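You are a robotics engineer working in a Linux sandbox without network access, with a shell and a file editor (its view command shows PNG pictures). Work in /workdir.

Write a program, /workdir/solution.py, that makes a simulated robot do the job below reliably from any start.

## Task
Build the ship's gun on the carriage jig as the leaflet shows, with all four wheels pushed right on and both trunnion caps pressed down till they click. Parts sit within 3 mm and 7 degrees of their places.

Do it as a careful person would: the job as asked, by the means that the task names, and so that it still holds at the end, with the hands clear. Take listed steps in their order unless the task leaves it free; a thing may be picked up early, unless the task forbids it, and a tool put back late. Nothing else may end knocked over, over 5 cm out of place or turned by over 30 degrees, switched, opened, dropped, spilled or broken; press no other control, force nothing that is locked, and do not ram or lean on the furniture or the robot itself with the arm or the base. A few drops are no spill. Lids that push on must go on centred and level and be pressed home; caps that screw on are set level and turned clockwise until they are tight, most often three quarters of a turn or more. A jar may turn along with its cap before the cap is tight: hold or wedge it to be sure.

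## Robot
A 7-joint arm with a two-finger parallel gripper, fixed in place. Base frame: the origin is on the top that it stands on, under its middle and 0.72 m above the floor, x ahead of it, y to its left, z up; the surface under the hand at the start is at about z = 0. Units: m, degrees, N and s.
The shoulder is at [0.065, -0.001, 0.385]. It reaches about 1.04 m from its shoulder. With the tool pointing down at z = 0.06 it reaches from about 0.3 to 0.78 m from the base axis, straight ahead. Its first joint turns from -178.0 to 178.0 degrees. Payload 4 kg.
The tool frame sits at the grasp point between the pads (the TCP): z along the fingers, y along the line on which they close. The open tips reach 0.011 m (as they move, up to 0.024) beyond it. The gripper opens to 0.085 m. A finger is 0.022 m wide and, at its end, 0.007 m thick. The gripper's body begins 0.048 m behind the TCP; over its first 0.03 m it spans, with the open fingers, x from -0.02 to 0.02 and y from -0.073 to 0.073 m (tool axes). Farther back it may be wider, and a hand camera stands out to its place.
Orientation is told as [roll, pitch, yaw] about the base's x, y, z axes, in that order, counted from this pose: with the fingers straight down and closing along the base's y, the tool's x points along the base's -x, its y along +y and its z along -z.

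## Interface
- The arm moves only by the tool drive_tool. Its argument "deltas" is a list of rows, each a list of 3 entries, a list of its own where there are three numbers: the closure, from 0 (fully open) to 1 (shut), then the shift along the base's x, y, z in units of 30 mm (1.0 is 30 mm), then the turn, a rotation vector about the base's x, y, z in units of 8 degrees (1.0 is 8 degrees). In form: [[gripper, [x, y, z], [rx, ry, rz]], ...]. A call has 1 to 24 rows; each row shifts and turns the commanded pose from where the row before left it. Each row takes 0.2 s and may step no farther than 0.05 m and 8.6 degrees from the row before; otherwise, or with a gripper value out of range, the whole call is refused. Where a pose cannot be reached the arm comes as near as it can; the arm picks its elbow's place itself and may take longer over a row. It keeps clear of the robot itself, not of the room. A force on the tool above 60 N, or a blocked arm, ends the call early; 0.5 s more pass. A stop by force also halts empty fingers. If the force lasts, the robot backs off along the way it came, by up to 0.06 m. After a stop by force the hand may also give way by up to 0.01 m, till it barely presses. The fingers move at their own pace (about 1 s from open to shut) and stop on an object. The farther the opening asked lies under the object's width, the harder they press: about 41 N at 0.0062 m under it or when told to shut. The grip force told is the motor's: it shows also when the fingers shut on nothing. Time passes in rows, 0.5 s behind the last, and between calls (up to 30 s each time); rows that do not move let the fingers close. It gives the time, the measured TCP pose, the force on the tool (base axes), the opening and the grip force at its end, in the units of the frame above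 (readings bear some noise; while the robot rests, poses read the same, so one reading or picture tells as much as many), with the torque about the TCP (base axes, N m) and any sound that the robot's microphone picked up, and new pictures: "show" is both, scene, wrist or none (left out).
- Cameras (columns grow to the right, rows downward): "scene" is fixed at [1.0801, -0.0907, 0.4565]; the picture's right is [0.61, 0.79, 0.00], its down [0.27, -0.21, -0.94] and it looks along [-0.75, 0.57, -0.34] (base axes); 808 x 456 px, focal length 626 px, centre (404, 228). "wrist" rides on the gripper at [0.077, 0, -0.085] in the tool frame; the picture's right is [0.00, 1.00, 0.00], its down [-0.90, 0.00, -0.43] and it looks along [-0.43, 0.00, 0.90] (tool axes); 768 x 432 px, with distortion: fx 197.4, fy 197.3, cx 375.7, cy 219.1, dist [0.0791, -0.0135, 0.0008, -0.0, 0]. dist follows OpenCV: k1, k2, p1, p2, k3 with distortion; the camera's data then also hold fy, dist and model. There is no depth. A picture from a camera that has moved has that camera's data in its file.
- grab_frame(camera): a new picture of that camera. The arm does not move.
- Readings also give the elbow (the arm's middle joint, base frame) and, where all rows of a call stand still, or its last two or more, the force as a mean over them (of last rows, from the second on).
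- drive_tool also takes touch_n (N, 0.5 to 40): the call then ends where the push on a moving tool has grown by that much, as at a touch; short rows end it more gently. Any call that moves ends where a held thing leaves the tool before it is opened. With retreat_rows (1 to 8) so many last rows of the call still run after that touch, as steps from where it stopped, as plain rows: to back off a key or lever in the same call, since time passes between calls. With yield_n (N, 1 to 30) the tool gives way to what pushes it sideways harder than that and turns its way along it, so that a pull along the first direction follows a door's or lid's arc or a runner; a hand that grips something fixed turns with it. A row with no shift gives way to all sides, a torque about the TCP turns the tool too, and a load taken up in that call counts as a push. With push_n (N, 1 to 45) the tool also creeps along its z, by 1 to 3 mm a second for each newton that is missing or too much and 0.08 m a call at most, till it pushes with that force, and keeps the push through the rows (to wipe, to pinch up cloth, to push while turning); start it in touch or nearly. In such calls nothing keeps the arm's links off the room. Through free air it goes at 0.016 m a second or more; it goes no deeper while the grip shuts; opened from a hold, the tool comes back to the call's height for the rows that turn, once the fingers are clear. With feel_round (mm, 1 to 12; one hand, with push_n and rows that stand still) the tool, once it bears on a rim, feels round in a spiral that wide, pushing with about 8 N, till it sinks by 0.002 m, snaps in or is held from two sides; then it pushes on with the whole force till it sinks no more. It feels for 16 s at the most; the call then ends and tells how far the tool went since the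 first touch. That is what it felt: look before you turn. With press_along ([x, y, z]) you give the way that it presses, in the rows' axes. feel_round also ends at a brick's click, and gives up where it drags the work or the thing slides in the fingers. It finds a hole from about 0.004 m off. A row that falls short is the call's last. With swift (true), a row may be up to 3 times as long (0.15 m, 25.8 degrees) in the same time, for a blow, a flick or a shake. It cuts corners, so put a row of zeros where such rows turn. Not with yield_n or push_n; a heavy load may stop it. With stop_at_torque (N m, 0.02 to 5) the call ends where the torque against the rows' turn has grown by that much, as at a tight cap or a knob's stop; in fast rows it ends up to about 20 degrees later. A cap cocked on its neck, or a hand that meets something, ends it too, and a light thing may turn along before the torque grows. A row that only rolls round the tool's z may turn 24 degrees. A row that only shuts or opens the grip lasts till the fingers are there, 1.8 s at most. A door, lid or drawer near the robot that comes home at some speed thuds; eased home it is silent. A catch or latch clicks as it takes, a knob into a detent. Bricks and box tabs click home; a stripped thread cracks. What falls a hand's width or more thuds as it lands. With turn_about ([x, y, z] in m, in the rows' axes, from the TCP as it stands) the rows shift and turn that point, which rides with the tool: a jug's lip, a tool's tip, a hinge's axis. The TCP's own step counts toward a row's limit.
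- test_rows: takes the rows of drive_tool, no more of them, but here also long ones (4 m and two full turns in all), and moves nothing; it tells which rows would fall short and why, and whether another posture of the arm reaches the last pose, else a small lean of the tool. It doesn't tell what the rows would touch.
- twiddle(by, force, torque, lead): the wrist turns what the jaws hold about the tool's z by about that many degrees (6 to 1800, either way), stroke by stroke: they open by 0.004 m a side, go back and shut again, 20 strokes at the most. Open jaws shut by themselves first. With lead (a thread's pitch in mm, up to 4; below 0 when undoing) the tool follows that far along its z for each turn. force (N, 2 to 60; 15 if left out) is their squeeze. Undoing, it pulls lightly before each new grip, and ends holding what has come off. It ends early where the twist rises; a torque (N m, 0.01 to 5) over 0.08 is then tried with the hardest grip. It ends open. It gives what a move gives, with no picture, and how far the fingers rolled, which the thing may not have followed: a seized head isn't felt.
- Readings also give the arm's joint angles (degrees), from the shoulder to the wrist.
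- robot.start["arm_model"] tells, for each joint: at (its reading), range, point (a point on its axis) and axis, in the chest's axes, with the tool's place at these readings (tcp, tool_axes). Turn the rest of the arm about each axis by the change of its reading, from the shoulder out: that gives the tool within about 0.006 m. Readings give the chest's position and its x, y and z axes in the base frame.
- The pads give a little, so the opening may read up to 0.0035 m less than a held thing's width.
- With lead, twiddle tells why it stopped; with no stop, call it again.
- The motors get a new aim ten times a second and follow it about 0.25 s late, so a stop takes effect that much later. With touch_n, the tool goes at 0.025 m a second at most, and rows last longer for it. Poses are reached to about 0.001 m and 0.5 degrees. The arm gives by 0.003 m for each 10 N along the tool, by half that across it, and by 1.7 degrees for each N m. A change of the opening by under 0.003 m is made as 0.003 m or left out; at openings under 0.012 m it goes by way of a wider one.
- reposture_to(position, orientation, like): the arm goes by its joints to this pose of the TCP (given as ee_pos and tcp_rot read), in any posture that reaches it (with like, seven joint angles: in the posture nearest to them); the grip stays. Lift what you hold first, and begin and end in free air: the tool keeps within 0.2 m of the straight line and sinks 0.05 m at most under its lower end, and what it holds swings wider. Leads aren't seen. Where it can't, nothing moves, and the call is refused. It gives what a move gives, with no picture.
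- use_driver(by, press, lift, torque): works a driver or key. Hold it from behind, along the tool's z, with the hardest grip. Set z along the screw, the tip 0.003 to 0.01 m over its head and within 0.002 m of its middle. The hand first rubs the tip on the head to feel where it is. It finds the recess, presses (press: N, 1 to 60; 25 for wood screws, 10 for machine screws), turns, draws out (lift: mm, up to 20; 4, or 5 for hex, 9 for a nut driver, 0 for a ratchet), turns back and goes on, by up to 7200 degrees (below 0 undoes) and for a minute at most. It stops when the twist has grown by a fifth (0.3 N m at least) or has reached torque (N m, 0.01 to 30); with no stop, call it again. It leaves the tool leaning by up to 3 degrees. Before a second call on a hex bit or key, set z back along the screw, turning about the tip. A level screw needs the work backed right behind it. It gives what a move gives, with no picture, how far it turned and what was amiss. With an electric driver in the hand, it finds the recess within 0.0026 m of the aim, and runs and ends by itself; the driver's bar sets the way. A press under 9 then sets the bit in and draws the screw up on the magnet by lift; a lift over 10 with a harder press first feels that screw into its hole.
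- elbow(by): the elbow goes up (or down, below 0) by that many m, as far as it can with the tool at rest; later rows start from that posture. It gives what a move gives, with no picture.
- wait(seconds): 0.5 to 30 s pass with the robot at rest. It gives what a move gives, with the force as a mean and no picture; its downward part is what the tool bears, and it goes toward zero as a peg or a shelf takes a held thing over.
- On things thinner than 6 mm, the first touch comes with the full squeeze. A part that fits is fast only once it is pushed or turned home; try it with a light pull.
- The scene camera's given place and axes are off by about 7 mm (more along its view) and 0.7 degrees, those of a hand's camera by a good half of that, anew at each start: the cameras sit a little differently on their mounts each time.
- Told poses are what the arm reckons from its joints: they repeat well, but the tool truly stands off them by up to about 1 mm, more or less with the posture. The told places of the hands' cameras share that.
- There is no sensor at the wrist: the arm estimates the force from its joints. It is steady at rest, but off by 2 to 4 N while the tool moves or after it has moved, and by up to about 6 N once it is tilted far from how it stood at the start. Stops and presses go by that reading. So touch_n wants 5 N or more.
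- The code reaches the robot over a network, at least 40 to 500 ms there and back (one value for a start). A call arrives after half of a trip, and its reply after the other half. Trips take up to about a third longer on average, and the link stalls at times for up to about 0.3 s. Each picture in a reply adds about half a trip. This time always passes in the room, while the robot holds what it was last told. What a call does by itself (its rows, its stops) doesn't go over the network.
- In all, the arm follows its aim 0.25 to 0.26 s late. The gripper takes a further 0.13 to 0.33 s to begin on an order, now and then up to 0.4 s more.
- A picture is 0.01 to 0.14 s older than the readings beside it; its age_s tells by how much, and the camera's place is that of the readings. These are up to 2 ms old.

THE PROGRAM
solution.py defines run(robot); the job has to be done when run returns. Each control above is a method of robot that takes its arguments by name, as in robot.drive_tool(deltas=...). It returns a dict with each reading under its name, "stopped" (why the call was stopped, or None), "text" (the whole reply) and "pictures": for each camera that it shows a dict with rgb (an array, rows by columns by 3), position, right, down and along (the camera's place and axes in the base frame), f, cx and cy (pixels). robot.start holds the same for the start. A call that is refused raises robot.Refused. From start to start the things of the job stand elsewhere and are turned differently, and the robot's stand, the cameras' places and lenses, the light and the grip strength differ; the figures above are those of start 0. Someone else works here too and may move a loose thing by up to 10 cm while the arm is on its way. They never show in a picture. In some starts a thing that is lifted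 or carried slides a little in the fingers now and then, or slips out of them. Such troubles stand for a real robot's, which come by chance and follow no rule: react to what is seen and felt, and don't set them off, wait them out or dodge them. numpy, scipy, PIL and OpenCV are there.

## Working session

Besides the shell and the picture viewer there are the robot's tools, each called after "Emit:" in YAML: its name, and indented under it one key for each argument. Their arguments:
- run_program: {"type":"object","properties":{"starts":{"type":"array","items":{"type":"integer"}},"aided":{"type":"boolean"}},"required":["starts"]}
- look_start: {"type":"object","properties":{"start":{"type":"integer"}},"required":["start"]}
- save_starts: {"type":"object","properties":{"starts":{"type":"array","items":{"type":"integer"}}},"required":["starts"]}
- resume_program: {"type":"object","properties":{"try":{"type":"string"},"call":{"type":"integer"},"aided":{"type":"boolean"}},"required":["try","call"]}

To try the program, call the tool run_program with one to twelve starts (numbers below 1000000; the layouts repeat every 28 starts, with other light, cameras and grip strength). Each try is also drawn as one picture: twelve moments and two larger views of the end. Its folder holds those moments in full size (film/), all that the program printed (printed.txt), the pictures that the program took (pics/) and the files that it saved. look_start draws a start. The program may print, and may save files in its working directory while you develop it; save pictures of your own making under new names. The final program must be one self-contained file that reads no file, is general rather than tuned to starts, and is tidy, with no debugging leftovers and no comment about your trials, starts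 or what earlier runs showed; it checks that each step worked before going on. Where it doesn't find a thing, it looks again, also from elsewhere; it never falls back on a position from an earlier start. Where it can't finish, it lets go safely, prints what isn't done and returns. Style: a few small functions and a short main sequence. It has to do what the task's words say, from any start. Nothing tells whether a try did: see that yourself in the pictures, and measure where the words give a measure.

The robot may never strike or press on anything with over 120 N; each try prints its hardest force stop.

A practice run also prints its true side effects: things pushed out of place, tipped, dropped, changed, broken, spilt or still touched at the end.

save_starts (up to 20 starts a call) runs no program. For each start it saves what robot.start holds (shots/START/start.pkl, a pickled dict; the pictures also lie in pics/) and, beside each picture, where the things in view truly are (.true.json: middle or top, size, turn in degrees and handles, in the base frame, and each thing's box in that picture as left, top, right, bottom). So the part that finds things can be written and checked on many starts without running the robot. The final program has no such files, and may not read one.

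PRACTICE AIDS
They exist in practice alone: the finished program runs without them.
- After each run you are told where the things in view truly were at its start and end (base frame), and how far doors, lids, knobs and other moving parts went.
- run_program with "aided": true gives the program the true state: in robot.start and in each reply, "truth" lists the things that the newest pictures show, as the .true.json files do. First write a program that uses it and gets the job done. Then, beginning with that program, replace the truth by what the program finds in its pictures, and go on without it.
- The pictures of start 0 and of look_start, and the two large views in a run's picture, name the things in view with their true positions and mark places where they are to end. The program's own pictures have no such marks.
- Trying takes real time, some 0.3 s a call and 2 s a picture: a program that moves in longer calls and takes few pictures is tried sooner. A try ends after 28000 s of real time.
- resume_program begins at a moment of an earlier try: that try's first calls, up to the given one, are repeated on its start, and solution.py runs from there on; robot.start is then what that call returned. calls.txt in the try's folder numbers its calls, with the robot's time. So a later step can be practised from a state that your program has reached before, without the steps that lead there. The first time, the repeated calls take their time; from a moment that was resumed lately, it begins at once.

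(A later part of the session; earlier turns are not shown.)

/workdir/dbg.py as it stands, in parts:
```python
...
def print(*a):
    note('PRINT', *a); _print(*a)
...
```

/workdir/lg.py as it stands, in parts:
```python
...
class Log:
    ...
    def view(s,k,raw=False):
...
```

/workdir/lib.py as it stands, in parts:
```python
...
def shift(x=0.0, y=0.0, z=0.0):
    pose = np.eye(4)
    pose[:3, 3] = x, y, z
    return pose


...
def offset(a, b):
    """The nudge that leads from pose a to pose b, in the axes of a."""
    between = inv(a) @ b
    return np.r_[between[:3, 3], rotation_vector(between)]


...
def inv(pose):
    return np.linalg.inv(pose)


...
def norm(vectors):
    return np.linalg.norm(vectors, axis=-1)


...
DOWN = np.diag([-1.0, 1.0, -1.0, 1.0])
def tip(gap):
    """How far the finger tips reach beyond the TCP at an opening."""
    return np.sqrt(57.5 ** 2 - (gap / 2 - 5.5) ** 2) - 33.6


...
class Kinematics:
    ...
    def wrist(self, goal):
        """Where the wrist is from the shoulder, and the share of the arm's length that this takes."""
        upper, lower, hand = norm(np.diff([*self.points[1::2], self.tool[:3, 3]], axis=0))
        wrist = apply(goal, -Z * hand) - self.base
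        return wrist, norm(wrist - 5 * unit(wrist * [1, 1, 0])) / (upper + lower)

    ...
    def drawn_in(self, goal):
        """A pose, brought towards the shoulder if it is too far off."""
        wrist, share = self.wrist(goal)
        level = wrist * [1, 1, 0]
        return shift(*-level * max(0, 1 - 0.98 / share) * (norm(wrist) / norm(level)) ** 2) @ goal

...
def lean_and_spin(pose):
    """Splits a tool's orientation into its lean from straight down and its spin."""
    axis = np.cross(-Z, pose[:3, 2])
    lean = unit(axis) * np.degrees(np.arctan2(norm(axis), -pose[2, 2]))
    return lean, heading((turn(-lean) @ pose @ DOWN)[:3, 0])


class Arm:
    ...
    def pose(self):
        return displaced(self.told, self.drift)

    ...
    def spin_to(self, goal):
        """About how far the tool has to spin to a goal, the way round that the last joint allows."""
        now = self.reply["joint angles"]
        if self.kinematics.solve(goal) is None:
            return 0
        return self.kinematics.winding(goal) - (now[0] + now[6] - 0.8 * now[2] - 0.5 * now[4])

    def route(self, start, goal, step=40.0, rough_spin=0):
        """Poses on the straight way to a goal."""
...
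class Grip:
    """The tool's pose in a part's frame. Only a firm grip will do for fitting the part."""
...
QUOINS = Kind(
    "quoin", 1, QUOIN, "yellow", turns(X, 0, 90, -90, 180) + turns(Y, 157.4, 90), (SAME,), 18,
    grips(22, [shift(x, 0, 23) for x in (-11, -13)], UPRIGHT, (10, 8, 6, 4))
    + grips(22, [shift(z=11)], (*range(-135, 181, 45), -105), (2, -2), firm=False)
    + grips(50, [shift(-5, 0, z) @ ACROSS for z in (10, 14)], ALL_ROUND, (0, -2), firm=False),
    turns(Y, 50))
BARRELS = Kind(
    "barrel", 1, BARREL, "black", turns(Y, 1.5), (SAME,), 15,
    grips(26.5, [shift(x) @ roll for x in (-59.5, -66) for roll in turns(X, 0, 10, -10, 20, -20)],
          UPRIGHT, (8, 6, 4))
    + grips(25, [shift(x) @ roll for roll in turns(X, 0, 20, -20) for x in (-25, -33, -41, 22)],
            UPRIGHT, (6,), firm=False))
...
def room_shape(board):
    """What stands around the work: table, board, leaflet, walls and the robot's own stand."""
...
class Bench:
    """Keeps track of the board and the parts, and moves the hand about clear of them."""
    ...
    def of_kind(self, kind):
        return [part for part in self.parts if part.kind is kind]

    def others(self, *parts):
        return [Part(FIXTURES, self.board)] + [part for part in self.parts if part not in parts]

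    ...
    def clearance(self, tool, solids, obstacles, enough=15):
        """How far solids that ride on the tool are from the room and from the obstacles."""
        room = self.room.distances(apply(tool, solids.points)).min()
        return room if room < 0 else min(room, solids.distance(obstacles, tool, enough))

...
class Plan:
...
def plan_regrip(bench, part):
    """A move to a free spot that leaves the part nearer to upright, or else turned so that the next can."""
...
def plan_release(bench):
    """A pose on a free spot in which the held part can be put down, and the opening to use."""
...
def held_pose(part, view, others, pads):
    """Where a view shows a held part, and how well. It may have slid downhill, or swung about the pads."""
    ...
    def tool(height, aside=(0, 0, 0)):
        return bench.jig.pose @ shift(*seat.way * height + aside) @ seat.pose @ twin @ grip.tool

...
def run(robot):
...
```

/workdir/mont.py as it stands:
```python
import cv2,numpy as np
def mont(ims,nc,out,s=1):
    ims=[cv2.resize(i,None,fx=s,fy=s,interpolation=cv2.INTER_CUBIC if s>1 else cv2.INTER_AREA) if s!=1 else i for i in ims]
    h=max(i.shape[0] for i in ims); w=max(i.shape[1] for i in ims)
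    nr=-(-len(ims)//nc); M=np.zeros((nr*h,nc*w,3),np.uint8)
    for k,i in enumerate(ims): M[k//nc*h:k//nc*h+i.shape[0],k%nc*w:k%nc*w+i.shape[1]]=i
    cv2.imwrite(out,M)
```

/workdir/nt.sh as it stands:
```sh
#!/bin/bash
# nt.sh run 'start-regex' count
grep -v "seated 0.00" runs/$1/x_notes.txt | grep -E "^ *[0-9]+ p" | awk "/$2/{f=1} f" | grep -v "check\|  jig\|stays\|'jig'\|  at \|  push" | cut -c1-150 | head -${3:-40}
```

```bash
cd /workdir; export OMP_NUM_THREADS=1 OPENBLAS_NUM_THREADS=1; cat > t_way.py <<'E'
from lg import *
import types,time
def bench(run,k):
    L=Log(run); d=pickle.load(open(f'shots/{int(run.split("start")[1])%28}/start.pkl','rb')); b=Bench(types.SimpleNamespace(start=d)); b.board=L.board; b.room=room_shape(L.board)
    v=L.view(k); b.parts=v.parts; b.arm.aim=v.tool; b.arm.reply=dict(b.arm.reply); b.arm.reply['finger_gap']=v.gap/1000
    q=[q for q in L.quiet if q[1]=='joints' and q[0]<=L.shots[k]['call']][-1]; b.arm.reply['joint angles']=q[2]
    return L,b,v
def why(b,goal):
    arm,load=b.arm,b.load(); ends=[(e[:2,3],b.clearance(e,*load)-1.5) for e in (arm.aim,goal)]; print('ends',ends,arm.aim[:3,3].round(),goal[:3,3].round(),arm.spin_to(goal))
    for h in min(arm.aim[2,3],goal[2,3])+np.array([0,15,30,50,75,100,140,200]):
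        up,over=(arm.kinematics.drawn_in(shift(z=max(0,h-e[2,3]))@e) for e in (arm.aim,goal))
        bad=[(i,p[:3,3].round(),round(arm.kinematics.wrist(p)[1],3),round(float(b.clearance(p,*load)),1),round(float(min(14,*(r+.4*norm(p[:2,3]-pl) for pl,r in ends))),1)) for i,(a,c,s) in enumerate([(arm.aim,up,0),(up,over,arm.spin_to(goal)),(over,goal,0)]) for p in arm.route(a,c,12,s)]
        bad=[x for x in bad if not(.335<x[2]<.982 and x[3]>x[4])]; print(round(h),len(bad),bad[:1],bad[-1:])
E
python3 - <<'E'
from t_way import *
L,b,v=bench('037_start75',99); p=b.of_kind(QUOINS)[0]; print(p.middle,p.pose[2],b.arm.reply['joint angles'],lean_and_spin(v.tool))
pl=plan_regrip(b,p); b.held=p,pl.grip; b.arm.aim=shift(z=20)@v.tool
why(b,shift(z=20)@pl.goal@pl.grip.tool)
L,b,v=bench('037_start73',125); p=b.of_kind(BARRELS)[0]; lib.in_hand=lambda *a:0; lib.true_in_hand=lambda *a:0
p.pose,s=held_pose(p,v,b.others(p),v.tool@shift(z=tip(26.5)-4)); g=Grip(inv(p.pose)@v.tool,26.5,0,True); b.held=p,g; print(offset(DOWN,g.tool),b.arm.reply['joint angles'])
goal,gap=plan_release(b); why(b,shift(z=20)@goal@g.tool)
E
./nt.sh 037_start73 "plan quoin" 12 | tail -8
```

```text
[373.88882033 -54.41568847  11.00235331] [-9.42939828e-08 -1.00000000e+00  1.55571546e-07  1.10023510e+01] [-42.1, 65.9, 2.1, 108.1, -47.1, 50.5, -4.5] (array([44.96818959, -2.2591542 ,  0.        ]), np.float64(86.95160112285689))
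ends [(array([373.48475943, -67.42536415]), np.float32(18.320435)), (array([436.54290757, 292.44895408]), np.float32(18.496216))] [373. -67.  45.] [437. 292.  53.] 68.5323225660653
45 25 [(1, array([382., -21.,  46.]), np.float64(0.514), 13.6, 14.0)] [(1, array([430., 258.,  53.]), np.float64(0.35), 13.5, 14.0)]
60 18 [(1, array([392.,  37.,  60.]), np.float64(0.43), 11.5, 14.0)] [(1, array([426., 234.,  60.]), np.float64(0.331), 17.7, 14.0)]
75 11 [(1, array([408., 130.,  75.]), np.float64(0.332), 23.5, 14.0)] [(1, array([428., 246.,  75.]), np.float64(0.33), 34.3, 14.0)]
95 13 [(1, array([406., 118.,  95.]), np.float64(0.333), 43.2, 14.0)] [(1, array([430., 258.,  95.]), np.float64(0.33), 56.1, 14.0)]
120 14 [(1, array([406., 118., 120.]), np.float64(0.328), 68.2, 14.0)] [(1, array([432., 269., 120.]), np.float64(0.332), 67.0, 14.0)]
145 14 [(1, array([406., 118., 145.]), np.float64(0.326), 93.2, 14.0)] [(1, array([432., 269., 145.]), np.float64(0.329), 68.4, 14.0)]
185 14 [(1, array([406., 118., 185.]), np.float64(0.331), 112.5, 14.0)] [(1, array([432., 269., 185.]), np.float64(0.329), 68.4, 14.0)]
245 9 [(1, array([412., 153., 245.]), np.float64(0.332), 114.4, 14.0)] [(1, array([428., 246., 245.]), np.float64(0.334), 77.6, 14.0)]
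[-30.93522971   0.32601543 -11.28272982   0.87275591  33.25142589
  -2.70961737] [36.1, 46.1, -35.6, 124.4, 28.2, 25.1, 3.8]
ends [(array([147.76773407, 306.81430029]), np.float32(0.58164406)), (array([587.9045511 , 525.50209593]), np.float32(13.815897))] [148. 307. 108.] [588. 526. 112.] 0
108 42 [(1, array([159., 312., 108.]), np.float64(0.483), -0.6, 5.3)] [(2, array([588., 526., 112.]), np.float64(1.087), 15.3, 13.8)]
123 23 [(1, array([278., 364., 123.]), np.float64(0.635), 13.3, 14.0)] [(2, array([588., 526., 112.]), np.float64(1.087), 15.3, 13.8)]
138 19 [(1, array([310., 378., 138.]), np.float64(0.68), 14.0, 14.0)] [(2, array([588., 526., 112.]), np.float64(1.087), 15.3, 13.8)]
158 14 [(1, array([321., 382., 158.]), np.float64(0.697), 10.0, 14.0)] [(2, array([588., 526., 112.]), np.float64(1.087), 15.3, 13.8)]
183 10 [(2, array([530., 475., 176.]), np.float64(0.99), 70.0, 14.0)] [(2, array([588., 526., 112.]), np.float64(1.087), 15.3, 13.8)]
208 11 [(2, array([527., 473., 199.]), np.float64(0.988), 93.4, 14.0)] [(2, array([588., 526., 112.]), np.float64(1.087), 15.3, 13.8)]
248 14 [(2, array([520., 467., 238.]), np.float64(0.986), 132.4, 14.0)] [(2, array([588., 526., 112.]), np.float64(1.087), 15.3, 13.8)]
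308 19 [(2, array([507., 455., 297.]), np.float64(0.984), 183.0, 14.0)] [(2, array([588., 526., 112.]), np.float64(1.087), 15.3, 13.8)]
378 p121 regrip barrel 3.60 [-22.0   0.0 -17.5   0.0   0.0   0.0] 39 39
389 p125 picked barrel [-0.3 -0.3  0.1  0.1 -0.4  0.0] 23.90 17.60
392 p126   slid [-0.1  0.2  3.8 -0.1 -0.1  0.2] 0.14 TRUE [-3.5  1.2 10.6 19.1]
392 p126   swung [ -3.9   1.5  13.1  -0.9 -33.7   2.7] 0.62
392 p126 PRINT the barrel sags in the fingers
393 p126 PRINT there is no clear way
430 p140   lost barrel 0.09
430 p140 plan barrel 3.68 [ 66.0   0.0 -15.4   0.0   0.0   0.0] 32.50 40.50
```

```bash
cd /workdir && ls && wc -l src/*.py && cat build.sh && cat src/a_geom.py src/b_hand.py
```

```text
build.sh
cal0.py
cal006.pkl
crop.py
dat.py
dbg.py
dims.py
drop.py
ed.py
ex.py
ex2.py
ex3.py
ex4.py
geo.py
lg.py
lib.py
lib0.py
meas.py
mont.py
nt.sh
old
pics
runs
seed.py
shots
solution.py
src
start0
t_bias.py
t_board.py
t_col.py
t_dropplan.py
t_flip.py
t_glare.py
t_grips.py
t_id.py
t_plan.py
t_room.py
t_sight.py
t_sits.py
t_surv.py
t_tail.py
t_way.py
tab.py
tmp_meas.py
tmp_touch.py
v
x_notes.txt
  238 src/a_geom.py
  268 src/b_hand.py
  129 src/bb_kinds.py
  202 src/c_view.py
  365 src/d_fit.py
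  372 src/e_bench.py
  168 src/f_plan.py
  370 src/g_job.py
 2112 total
#!/bin/bash
# usage: build.sh [extra files...]  -> solution.py (and lib.py without the extras)
cd /workdir; cat $(LC_ALL=C ls src/*.py) > lib.py; cat lib.py "$@" > solution.py
"""Builds the ship's gun on the carriage jig, in the order of the leaflet.

Lengths are in mm, angles in degrees, and a pose is a 4 x 4 matrix. Parts are found by
fitting their shapes to the hand camera's pictures, which are calibrated on the mat's grid.
"""
import collections
import itertools
from dataclasses import dataclass
from functools import lru_cache

import cv2
import numpy as np
from scipy.optimize import least_squares
from scipy.spatial import ConvexHull, cKDTree
from scipy.spatial.transform import Rotation


class Mishap(Exception):
    """Something went wrong that is worth another try."""


class Replan(Exception):
    """A part lies differently from how it was thought to."""


class Unfinished(Exception):
    """A step could not be done."""


# ---------------------------------------------------------------- poses

X, Y, Z = np.eye(3)


def shift(x=0.0, y=0.0, z=0.0):
    pose = np.eye(4)
    pose[:3, 3] = x, y, z
    return pose


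def turn(axis, degrees=1.0):
    pose = np.eye(4)
    pose[:3, :3] = cv2.Rodrigues(np.radians(degrees) * np.asarray(axis, float))[0]
    return pose


def nudge(vector):
    """The pose of a shift (first three numbers) and a rotation vector (last three)."""
    return shift(*vector[:3]) @ turn(vector[3:6])


def rotation_vector(pose):
    return np.degrees(Rotation.from_matrix(pose[:3, :3]).as_rotvec())


def offset(a, b):
    """The nudge that leads from pose a to pose b, in the axes of a."""
    between = inv(a) @ b
    return np.r_[between[:3, 3], rotation_vector(between)]


def displacement(a, b):
    """The shift and the turn that lead from pose a to pose b, in the base's axes."""
    return np.r_[(b - a)[:3, 3], rotation_vector(b @ inv(a))]


def displaced(pose, change):
    return shift(*pose[:3, 3] + change[:3]) @ turn(change[3:]) @ shift(*-pose[:3, 3]) @ pose


def inv(pose):
    return np.linalg.inv(pose)


def apply(pose, points):
    return np.asarray(points) @ pose[:3, :3].T + pose[:3, 3]


def norm(vectors):
    return np.linalg.norm(vectors, axis=-1)


def unit(vectors):
    return vectors / (norm(vectors)[..., None] + 1e-12)


def wrap(degrees):
    return (degrees + 180) % 360 - 180


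def heading(vector):
    return np.degrees(np.arctan2(vector[1], vector[0]))


# ---------------------------------------------------------------- shapes

def triangulate(outline):
    """Cuts a counter-clockwise polygon into triangles, ear by ear."""
    def left(a, b, c):
        (x1, y1), (x2, y2) = outline[b] - outline[a], outline[c] - outline[a]
        return x1 * y2 - x2 * y1

    rest, faces = list(range(len(outline))), []
    while len(rest) > 2:
        a, b, c = rest[:3]
        covered = (min(left(a, b, p), left(b, c, p), left(c, a, p)) > -1e-9 for p in rest[3:])
        if len(rest) == 3 or (left(a, b, c) > 1e-9 and not any(covered)):
            faces.append((a, b, c))
            del rest[1]
        else:
            rest.append(rest.pop(0))
    return faces


def prism(outline, half):
    """Triangles of a counter-clockwise (x, z) outline drawn out to y = +-half."""
    outline = np.array(outline, float)
    near, far = (np.insert(outline, 1, y, axis=1) for y in (-half, half))
    faces = []
    for a, b, c in triangulate(outline):
        faces += [near[[a, b, c]], far[[c, b, a]]]
    for b in range(len(outline)):
        faces += [[near[b - 1], far[b - 1], far[b]], [near[b - 1], far[b], near[b]]]
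    return np.array(faces)


def lathe(outline, sides=32):
    """Triangles of an (x, radius) outline, given towards +x, spun round the x axis."""
    angles = 2 * np.pi * (np.arange(sides) + 0.5) / sides
    rings = np.array([np.c_[np.full(sides, x), r * np.cos(angles), r * np.sin(angles)]
                      for x, r in outline])
    a, b = rings[:-1], rings[1:]
    a2, b2 = np.roll(a, -1, 1), np.roll(b, -1, 1)
    return np.concatenate([np.stack([a, a2, b2], 2), np.stack([a, b2, b], 2)]).reshape(-1, 3, 3)


def block(x0, x1, y0, y1, z0, z1):
    return prism([(x0, z0), (x1, z0), (x1, z1), (x0, z1)], (y1 - y0) / 2) + Y * (y0 + y1) / 2


def notch(middle, width, level, depth, chamfer=1.2):
    """Outline of a chamfered notch, towards +x; it is cut upwards for a positive depth."""
    a, b, lip = middle - width / 2, middle + width / 2, level + np.sign(depth) * chamfer
    return [(a - chamfer, level), (a, lip), (a, level + depth),
            (b, level + depth), (b, lip), (b + chamfer, level)]


def mirrored(outline):
    return [(-x, r) for x, r in outline[::-1]] + outline


def crosswise(faces):
    """Turns triangles so that what ran along x runs along y."""
    return apply(turn(Z, 90), faces)


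class Shape:
    """A solid: its triangles, points on its skin, and points along its edges."""

    def __init__(self, *pieces, spacing=1.5):
        faces = np.concatenate(pieces)
        normals = np.cross(faces[:, 1] - faces[:, 0], faces[:, 2] - faces[:, 0])
        keep = norm(normals) > 1e-6
        self.faces, self.normals = faces[keep], unit(normals[keep])
        self.low, self.high = faces.min((0, 1)), faces.max((0, 1))
        self.middle = (self.low + self.high) / 2
        self.radius = norm(self.high - self.middle)
        self._sample_edges(spacing)
        self._sample_skin(norm(normals[keep]) / 2, spacing)

    def _sample_edges(self, spacing):
        owner, rows = {}, []
        for face, normal in zip(self.faces.round(5), self.normals):
            for a, b in zip(face, np.roll(face, -1, 0)):
                owner[tuple(a), tuple(b)] = normal
        for (a, b), normal in owner.items():
            other = owner.get((b, a), -normal)
            if a < b and normal @ other < 0.9999:
                step = np.subtract(b, a)
                count = max(1, round(norm(step) / spacing))
                rows += [(a + step * (k + 0.5) / count, unit(step), normal, other)
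                         for k in range(count)]
        self.edge, self.along, self.left, self.right = np.array(rows).transpose(1, 0, 2)
        self.sharp = (self.left * self.right).sum(1) < 0.6

    def _sample_skin(self, areas, spacing):
        random = np.random.default_rng(0)
        face = random.choice(len(areas), int(2 * areas.sum() / spacing ** 2), p=areas / areas.sum())
        inner = np.einsum("nk,nkd->nd", random.dirichlet([1, 1, 1], len(face)), self.faces[face])
        self.skin, self.skin_normals = inner, self.normals[face]
        points = np.vstack([self.edge[self.sharp], self.faces.reshape(-1, 3), inner])
        self.hull = points[np.unique((points / 2).round(), axis=0, return_index=True)[1]]


# ---------------------------------------------------------------- the kit

AXLE = Shape(
    crosswise(prism([(-30, 0), *notch(0, 40.4, 0, 3), (30, 0), (30, 20),
                     *notch(20, 9.8, 20, -5, 0.6)[::-1], *notch(-20, 9.8, 20, -5, 0.6)[::-1],
                     (-30, 20)], 7)),
    crosswise(lathe(mirrored([(29, 4.4), (42, 4.4), (45, 2.9), (45, 0)]))) + 10 * Z)
PIN = apply(turn(Y, -90), lathe([(46, 0), (46, 1.5), (51, 1.5), (53, 0.4), (53, 0)], 12))
CHEEK = Shape(
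    prism([(-63, 0), *notch(-43, 14.4, 0, 5), *notch(45, 14.4, 0, 5), (63, 0), (63, 47),
           *notch(37, 10.6, 47, -9, 0.5)[::-1], (7, 47), (7, 39), (-9, 39), (-9, 31), (-25, 31),
           (-25, 23), (-41, 23), (-41, 16), (-63, 16)], 4.55), PIN + 25 * X, PIN + 49 * X)
WHEEL = Shape(crosswise(lathe([(-5, 4.6), (-5, 15.8), (5, 15.8), (5, 4.6), (-5, 4.6)], 48)))
QUOIN = Shape(
    prism([(-20, 0), *notch(0, 14.4, 0, 5), (20, 0), (20, 13), (-4, 23), (-20, 23)], 11),
    lathe([(-30.3, 0), (-30.3, 1.5), (-28.4, 3.5), (-26, 3.6), (-23.4, 2), (-19, 2)], 16) + 17 * Z)
BARREL = Shape(
    lathe([(-101.6, 0), (-101.6, 1.8), (-99.6, 4.2), (-96.6, 4.9), (-93.6, 4.3), (-91.6, 2.5),
           (-89.4, 2.8), (-85.3, 14.7), (-81, 14.8), (-79, 13.6), (-42, 12.8), (11, 11.8), (16, 11),
           (70, 8.8), (76, 8.7), (83, 10.7), (87.4, 9.7), (87.4, 0)]),
    crosswise(lathe(mirrored([(24, 5), (24, 0)]))), spacing=2)
CAP = Shape(prism([(-17, 0), (-5.5, 0), (-4.5, 1.3), (4.5, 1.3), (5.5, 0), (17, 0), (17, 5),
                   *[(7.2 * np.cos(a), 2.3 + 7.2 * np.sin(a))
                     for a in np.radians(np.linspace(22, 158, 11))], (-17, 5)], 4.6), spacing=1)
JIG = Shape(
    prism([(-62, 9), (62, 9), (62, 35), *notch(44, 14.4, 35, -7)[::-1],
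           *notch(-44, 14.4, 35, -7)[::-1], (-62, 35)], 20),
    block(-74.5, 74.5, -49.5, 49.5, 0, 9.8), spacing=2.5)

# The board's frame has its origin in the middle of its top, with x along its length.
BOARD_HALF = np.array([340.0, 165.0])
BOARD_THICKNESS = 9.0
GRID = 20.0
JIG_BASE, CAP_POSTS = 9.8, 7.0
HOLDERS = Shape(
    *[block(-241, -191, y + side, y + side + 5, 0, 10) for y in (55, 110) for side in (-9.8, 4.8)],
    *[block(x - 20, x + 20, y + side, y + side + 5, 0, 6)
      for x in (140, 202) for y in (-40, -95) for side in (-10.2, 5.2)],
    *[block(x + side, x + side + 5, y - 10, y + 10, 0, 6)
      for x in (140, 202) for y in (-40, -95) for side in (-20, 15)],
    *[block(x - 3, x + 3, y - 3, y + 3, 0, 7) for x in (264.5, 285.5) for y in (-40, -95)],
    *[block(x - 2, x + 2, y - 4, y + 4, 0, 21) for x in (223, 237.5) for y in (60, 100)],
    *[block(221, 239.5, y - 4, y + 4, 0, 14) for y in (60, 100)],
    block(142, 150, 74, 86, 0, 4), spacing=2)


# ---------------------------------------------------------------- the hand and the arm

FULL_GAP = 85.0
DOWN = np.diag([-1.0, 1.0, -1.0, 1.0])


def tip(gap):
    """How far the finger tips reach beyond the TCP at an opening."""
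    return np.sqrt(57.5 ** 2 - (gap / 2 - 5.5) ** 2) - 33.6


class Cloud:
    """Points, sorted into cells so that the far ones are soon passed over."""

    def __init__(self, points, cell=14.0):
        keys = np.floor(points / cell) @ [1e6, 1e3, 1]
        order = np.argsort(keys)
        self.points = points[order]
        self.cells = [*np.unique(keys[order], return_index=True)[1], len(points)]
        self.samples, self.span = self.points[self.cells[:-1]], cell * 3 ** 0.5


class Solids:
    """Convex pieces, each given by its corners."""

    def __init__(self, pieces):
        planes = [np.unique(ConvexHull(piece).equations.round(5), axis=0) for piece in pieces]
        most = max(map(len, planes))
        self.planes = np.stack([np.resize(p, (most, 4)) for p in planes], 1).reshape(-1, 4)
        self.pieces = pieces
        spokes = [(a + b) / 2 for piece in pieces for a, b in itertools.product(piece, piece)]
        self.points = np.unique(np.round(spokes, 2), axis=0)

    def distances(self, points, pose=np.eye(4)):
        """How far each point is from the pieces at a pose, negative inside."""
        planes = (self.planes @ inv(pose)).astype(np.float32)
        heights = planes[:, :3] @ points.T.astype(np.float32)
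        heights += planes[:, 3:]
        return heights.reshape(-1, len(self.pieces), len(points)).max(0).min(0)

    def distance(self, cloud, pose, enough):
        """How far a cloud is from the pieces at a pose, if that is less than enough."""
        rough = self.distances(cloud.samples, pose)
        close = np.flatnonzero(rough < min(rough.min(), enough) + cloud.span)
        if len(close) == 0 or rough.min() < 0:
            return rough.min()
        points = np.vstack([cloud.points[cloud.cells[k]:cloud.cells[k + 1]] for k in close])
        return self.distances(points, pose).min()


def corners(x0, x1, y0, y1, z0, z1):
    return np.array(list(itertools.product((x0, x1), (y0, y1), (z0, z1))), float)


@lru_cache(None)
def hand_shape(gap):
    """The hand at an opening, in the tool's frame: fingers and links first, then the body."""
    y, z, elbow = gap / 2, tip(gap), (55 + gap / 12, -63 - gap * 0.28)
    links = [(11, [(y, z), (y + 7.5, z), (y + 7.5, z - 38), (y, z - 38)]),
             (13.5, [(y + 1, z - 31), (y + 9, z - 28), (y + 31, z - 46), (y + 31, z - 57),
                     (y + 1, z - 50)]),
             (19.5, [(y + 1, z - 41), (y + 10, z - 37), (y + 15, z - 46), (20, -82), (6, -76)]),
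             (14, [(y + 19, z - 50), (y + 31, z - 46), (elbow[0] + 8, elbow[1] + 2),
                   (elbow[0] + 6, elbow[1] - 7), (30, -92), (30, -76)])]
    pieces = [np.array([(x, side * a, b) for x in (-half, half) for a, b in outline])
              for half, outline in links for side in (-1, 1)]
    return Solids(pieces + [corners(-20, 20, -38, 38, -90, -48), corners(-62, 40, -42, 42, -150, -76),
                            corners(60, 105, -17, 17, -125, -76), corners(-48, 90, -48, 48, -190, -150),
                            corners(-48, 48, -48, 48, -355, -190)])


class Kinematics:
    """The arm's joints for a tool pose, in the posture with the elbow on top."""

    def __init__(self, start):
        model = start["arm_model"]
        chest = shift(*np.multiply(start["chest position"], 1000))
        chest[:3, :3] = np.transpose(start["chest axes"])
        self.at = np.array(model["at"])
        self.points = apply(chest, np.multiply(model["point"], 1000))
        self.axes = unit(np.array(model["axis"]) @ chest[:3, :3].T)
        tool = shift(*np.multiply(model["tcp"], 1000))
        tool[:3, :3] = Rotation.from_matrix(np.transpose(model["tool_axes"])).as_matrix()
        self.tool = chest @ tool
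        self.base = np.r_[self.points[0, :2], self.points[1, 2]]

    def forward(self, joints):
        """The tool's pose, and each joint's point and axis."""
        pose, points, axes = np.eye(4), [], []
        for point, axis, angle in zip(self.points, self.axes, joints - self.at):
            points.append(apply(pose, point))
            axes.append(pose[:3, :3] @ axis)
            step = turn(axis, angle)
            step[:3, 3] = point - step[:3, :3] @ point
            pose = pose @ step
        return pose @ self.tool, np.array(points), np.array(axes)

    def wrist(self, goal):
        """Where the wrist is from the shoulder, and the share of the arm's length that this takes."""
        upper, lower, hand = norm(np.diff([*self.points[1::2], self.tool[:3, 3]], axis=0))
        wrist = apply(goal, -Z * hand) - self.base
        return wrist, norm(wrist - 5 * unit(wrist * [1, 1, 0])) / (upper + lower)

    def within_reach(self, goal):
        return 0.335 < self.wrist(goal)[1] < 0.982

    def drawn_in(self, goal):
        """A pose, brought towards the shoulder if it is too far off."""
        wrist, share = self.wrist(goal)
        level = wrist * [1, 1, 0]
        return shift(*-level * max(0, 1 - 0.98 / share) * (norm(wrist) / norm(level)) ** 2) @ goal

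    def solve(self, goal):
        """The joints at a tool pose, or None where it is out of reach."""
        if not self.within_reach(goal):
            return None
        wrist = self.wrist(goal)[0]
        bearing = heading(wrist)
        joints = np.array([bearing, 45, 0, 80, 0, 55, wrap(heading(goal[:3, 0]) - bearing)])
        free = [0, 1, 3, 4, 5, 6]
        for _ in range(40):
            tool, points, axes = self.forward(joints)
            error = np.r_[(goal - tool)[:3, 3] / 5, rotation_vector(goal @ inv(tool))]
            if norm(error) < 0.3:
                return wrap(joints)
            slopes = np.c_[np.radians(np.cross(axes, tool[:3, 3] - points)) / 5, axes][free].T
            step = np.linalg.solve(slopes.T @ slopes + 0.003 * np.eye(6), slopes.T @ error)
            joints[free] += step * min(1, 30 / abs(step).max())
        return None

    def strain(self, goal):
        """A cost for a pose that grows as the joints near their ends."""
        joints = self.solve(goal)
        if joints is None or (abs(joints) > [165, 120, 90, 144.5, 75, 108, 158]).any():
            return np.inf
        return (max(0, abs(joints[6]) - 110) / 20 + max(0, abs(joints[4]) - 40) / 15
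                + max(0, 35 - joints[3]) / 12 + max(0, joints[3] - 138) / 6)

    def winding(self, goal):
        """The tool's spin, counted through the joints and so not wrapped."""
        joints = self.solve(goal)
        return joints[0] + joints[6] - 0.5 * joints[4]


def lean_and_spin(pose):
    """Splits a tool's orientation into its lean from straight down and its spin."""
    axis = np.cross(-Z, pose[:3, 2])
    lean = unit(axis) * np.degrees(np.arctan2(norm(axis), -pose[2, 2]))
    return lean, heading((turn(-lean) @ pose @ DOWN)[:3, 0])


class Arm:
    """Moves the tool, and keeps the commanded pose and the latest readings."""

    def __init__(self, robot):
        self.robot, self.reply = robot, robot.start
        self.kinematics = Kinematics(robot.start)
        self.drift, self.clicks = np.zeros(6), 0
        self.aim = self.pose
        self.closure = 1 - min(self.gap / FULL_GAP, 1)

    @property
    def told(self):
        pose = shift(*np.multiply(self.reply["ee_pos"], 1000))
        pose[:3, :3] = Rotation.from_euler("xyz", self.reply["tcp_rot"], degrees=True).as_matrix()
        return pose @ DOWN

    @property
    def pose(self):
        return displaced(self.told, self.drift)

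    def correct(self, pose):
        """Takes note of where the tool is seen to be, evening out the readings' noise."""
        change = 0.7 * displacement(self.pose, pose)
        self.aim, self.drift = displaced(self.aim, change), self.drift + change

    @property
    def gap(self):
        return self.reply["finger_gap"] * 1000

    @property
    def is_empty(self):
        """Whether the fingers have come to the opening that they were asked for."""
        return self.gap < FULL_GAP * (1 - self.closure) + 1.5

    @property
    def force(self):
        return np.array(self.reply["contact_force"])

    def listen(self, reply):
        self.clicks += any(word in str(reply.get("heard")) for word in ("snap", "click"))
        return reply

    def follow(self, poses, **options):
        """Drives through poses, one to a row. Returns whether it got to the end."""
        for first in range(0, len(poses), 24):
            chain = [self.aim] + poses[first:first + 24]
            rows = [[float(self.closure), ((b - a)[:3, 3] / 30).tolist(),
                     (rotation_vector(b @ inv(a)) / 8).tolist()] for a, b in zip(chain, chain[1:])]
            self.reply = self.listen(self.robot.drive_tool(deltas=rows, show="none", **options))
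            self.aim = chain[-1]
            if self.reply["stopped"] or "out of reach" in self.reply["text"]:
                self.aim = self.pose
                return False
        return True

    def spin_to(self, goal):
        """About how far the tool has to spin to a goal, the way round that the last joint allows."""
        now = self.reply["joint angles"]
        if self.kinematics.solve(goal) is None:
            return 0
        return self.kinematics.winding(goal) - (now[0] + now[6] - 0.8 * now[2] - 0.5 * now[4])

    def route(self, start, goal, step=40.0, rough_spin=0):
        """Poses on the straight way to a goal."""
        (lean0, spin0), (lean1, spin1) = lean_and_spin(start), lean_and_spin(goal)
        spin = rough_spin + wrap(spin1 - spin0 - rough_spin)
        way = (goal - start)[:3, 3]
        count = int(np.ceil(max(norm(way) / step, (abs(spin) + norm(lean1 - lean0)) / 8) - 1e-6))
        return [shift(*(start[:3, 3] + t * way)) @ turn(lean0 + t * (lean1 - lean0))
                @ turn(Z, spin0 + t * spin) @ DOWN for t in np.arange(1, count + 1) / count]

    def move(self, goal, step=40.0, **options):
        return self.follow(self.route(self.aim, goal, step), **options)

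    def swing(self, goal):
        return self.follow(self.route(self.aim, goal, rough_spin=self.spin_to(goal)))

    def raise_elbow(self):
        """Brings the elbow back to the top if it has wandered, unless the wrist is nearly straight."""
        _, _, wander, _, _, bend, _ = self.reply["joint angles"]
        if abs(wander) > 35 and abs(bend) > 20:
            self.reply = self.listen(self.robot.elbow(by=0.3))

    def unflip(self, place):
        """Straightens the wrist, high over a place, and there turns it back if it has flipped over."""
        *_, roll, _, spin = self.reply["joint angles"]
        if abs(roll) > 130:
            joints = np.array([heading(place - self.kinematics.base), 25, 0, 125, 135 * np.sign(roll), 0, spin])
            self.move(shift(z=max(0, 230 - self.aim[2, 3])) @ self.aim)
            self.move(self.kinematics.forward(joints.clip(-180, 180) * [1, 1, 1, 1, 1, 1, 0.7])[0])
            joints[[4, 6]] = wrap(np.take(self.reply["joint angles"], [4, 6]) + 180)
            try:
                self.reply = self.listen(self.robot.reposture_to(
                    position=self.reply["ee_pos"], orientation=self.reply["tcp_rot"], like=joints.tolist()))
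            except self.robot.Refused:
                raise Mishap("the wrist could not be turned back")
            self.aim = self.pose

    def settle(self, goal, within, way=Z):
        """Moves to a pose close by, and makes up for what the joints miss it by across the way."""
        self.move(goal, 8)
        for _ in range(6):
            miss = displacement(self.pose, goal)
            note(None, "settle", _, miss)
            if max(norm(np.cross(miss[:3], way)), abs(miss[:3] @ way) / 2, norm(miss[3:])) < within:
                break
            self.follow([displaced(goal, 0.7 * miss.clip(-3, 3))])
            self.aim = goal

    def open_to(self, gap):
        self.closure = 1 - np.clip(gap / FULL_GAP, 0, 1)
        self.follow([self.aim])

    def picture(self, camera="wrist"):
        return self.listen(self.robot.grab_frame(camera=camera))["pictures"][camera]
```

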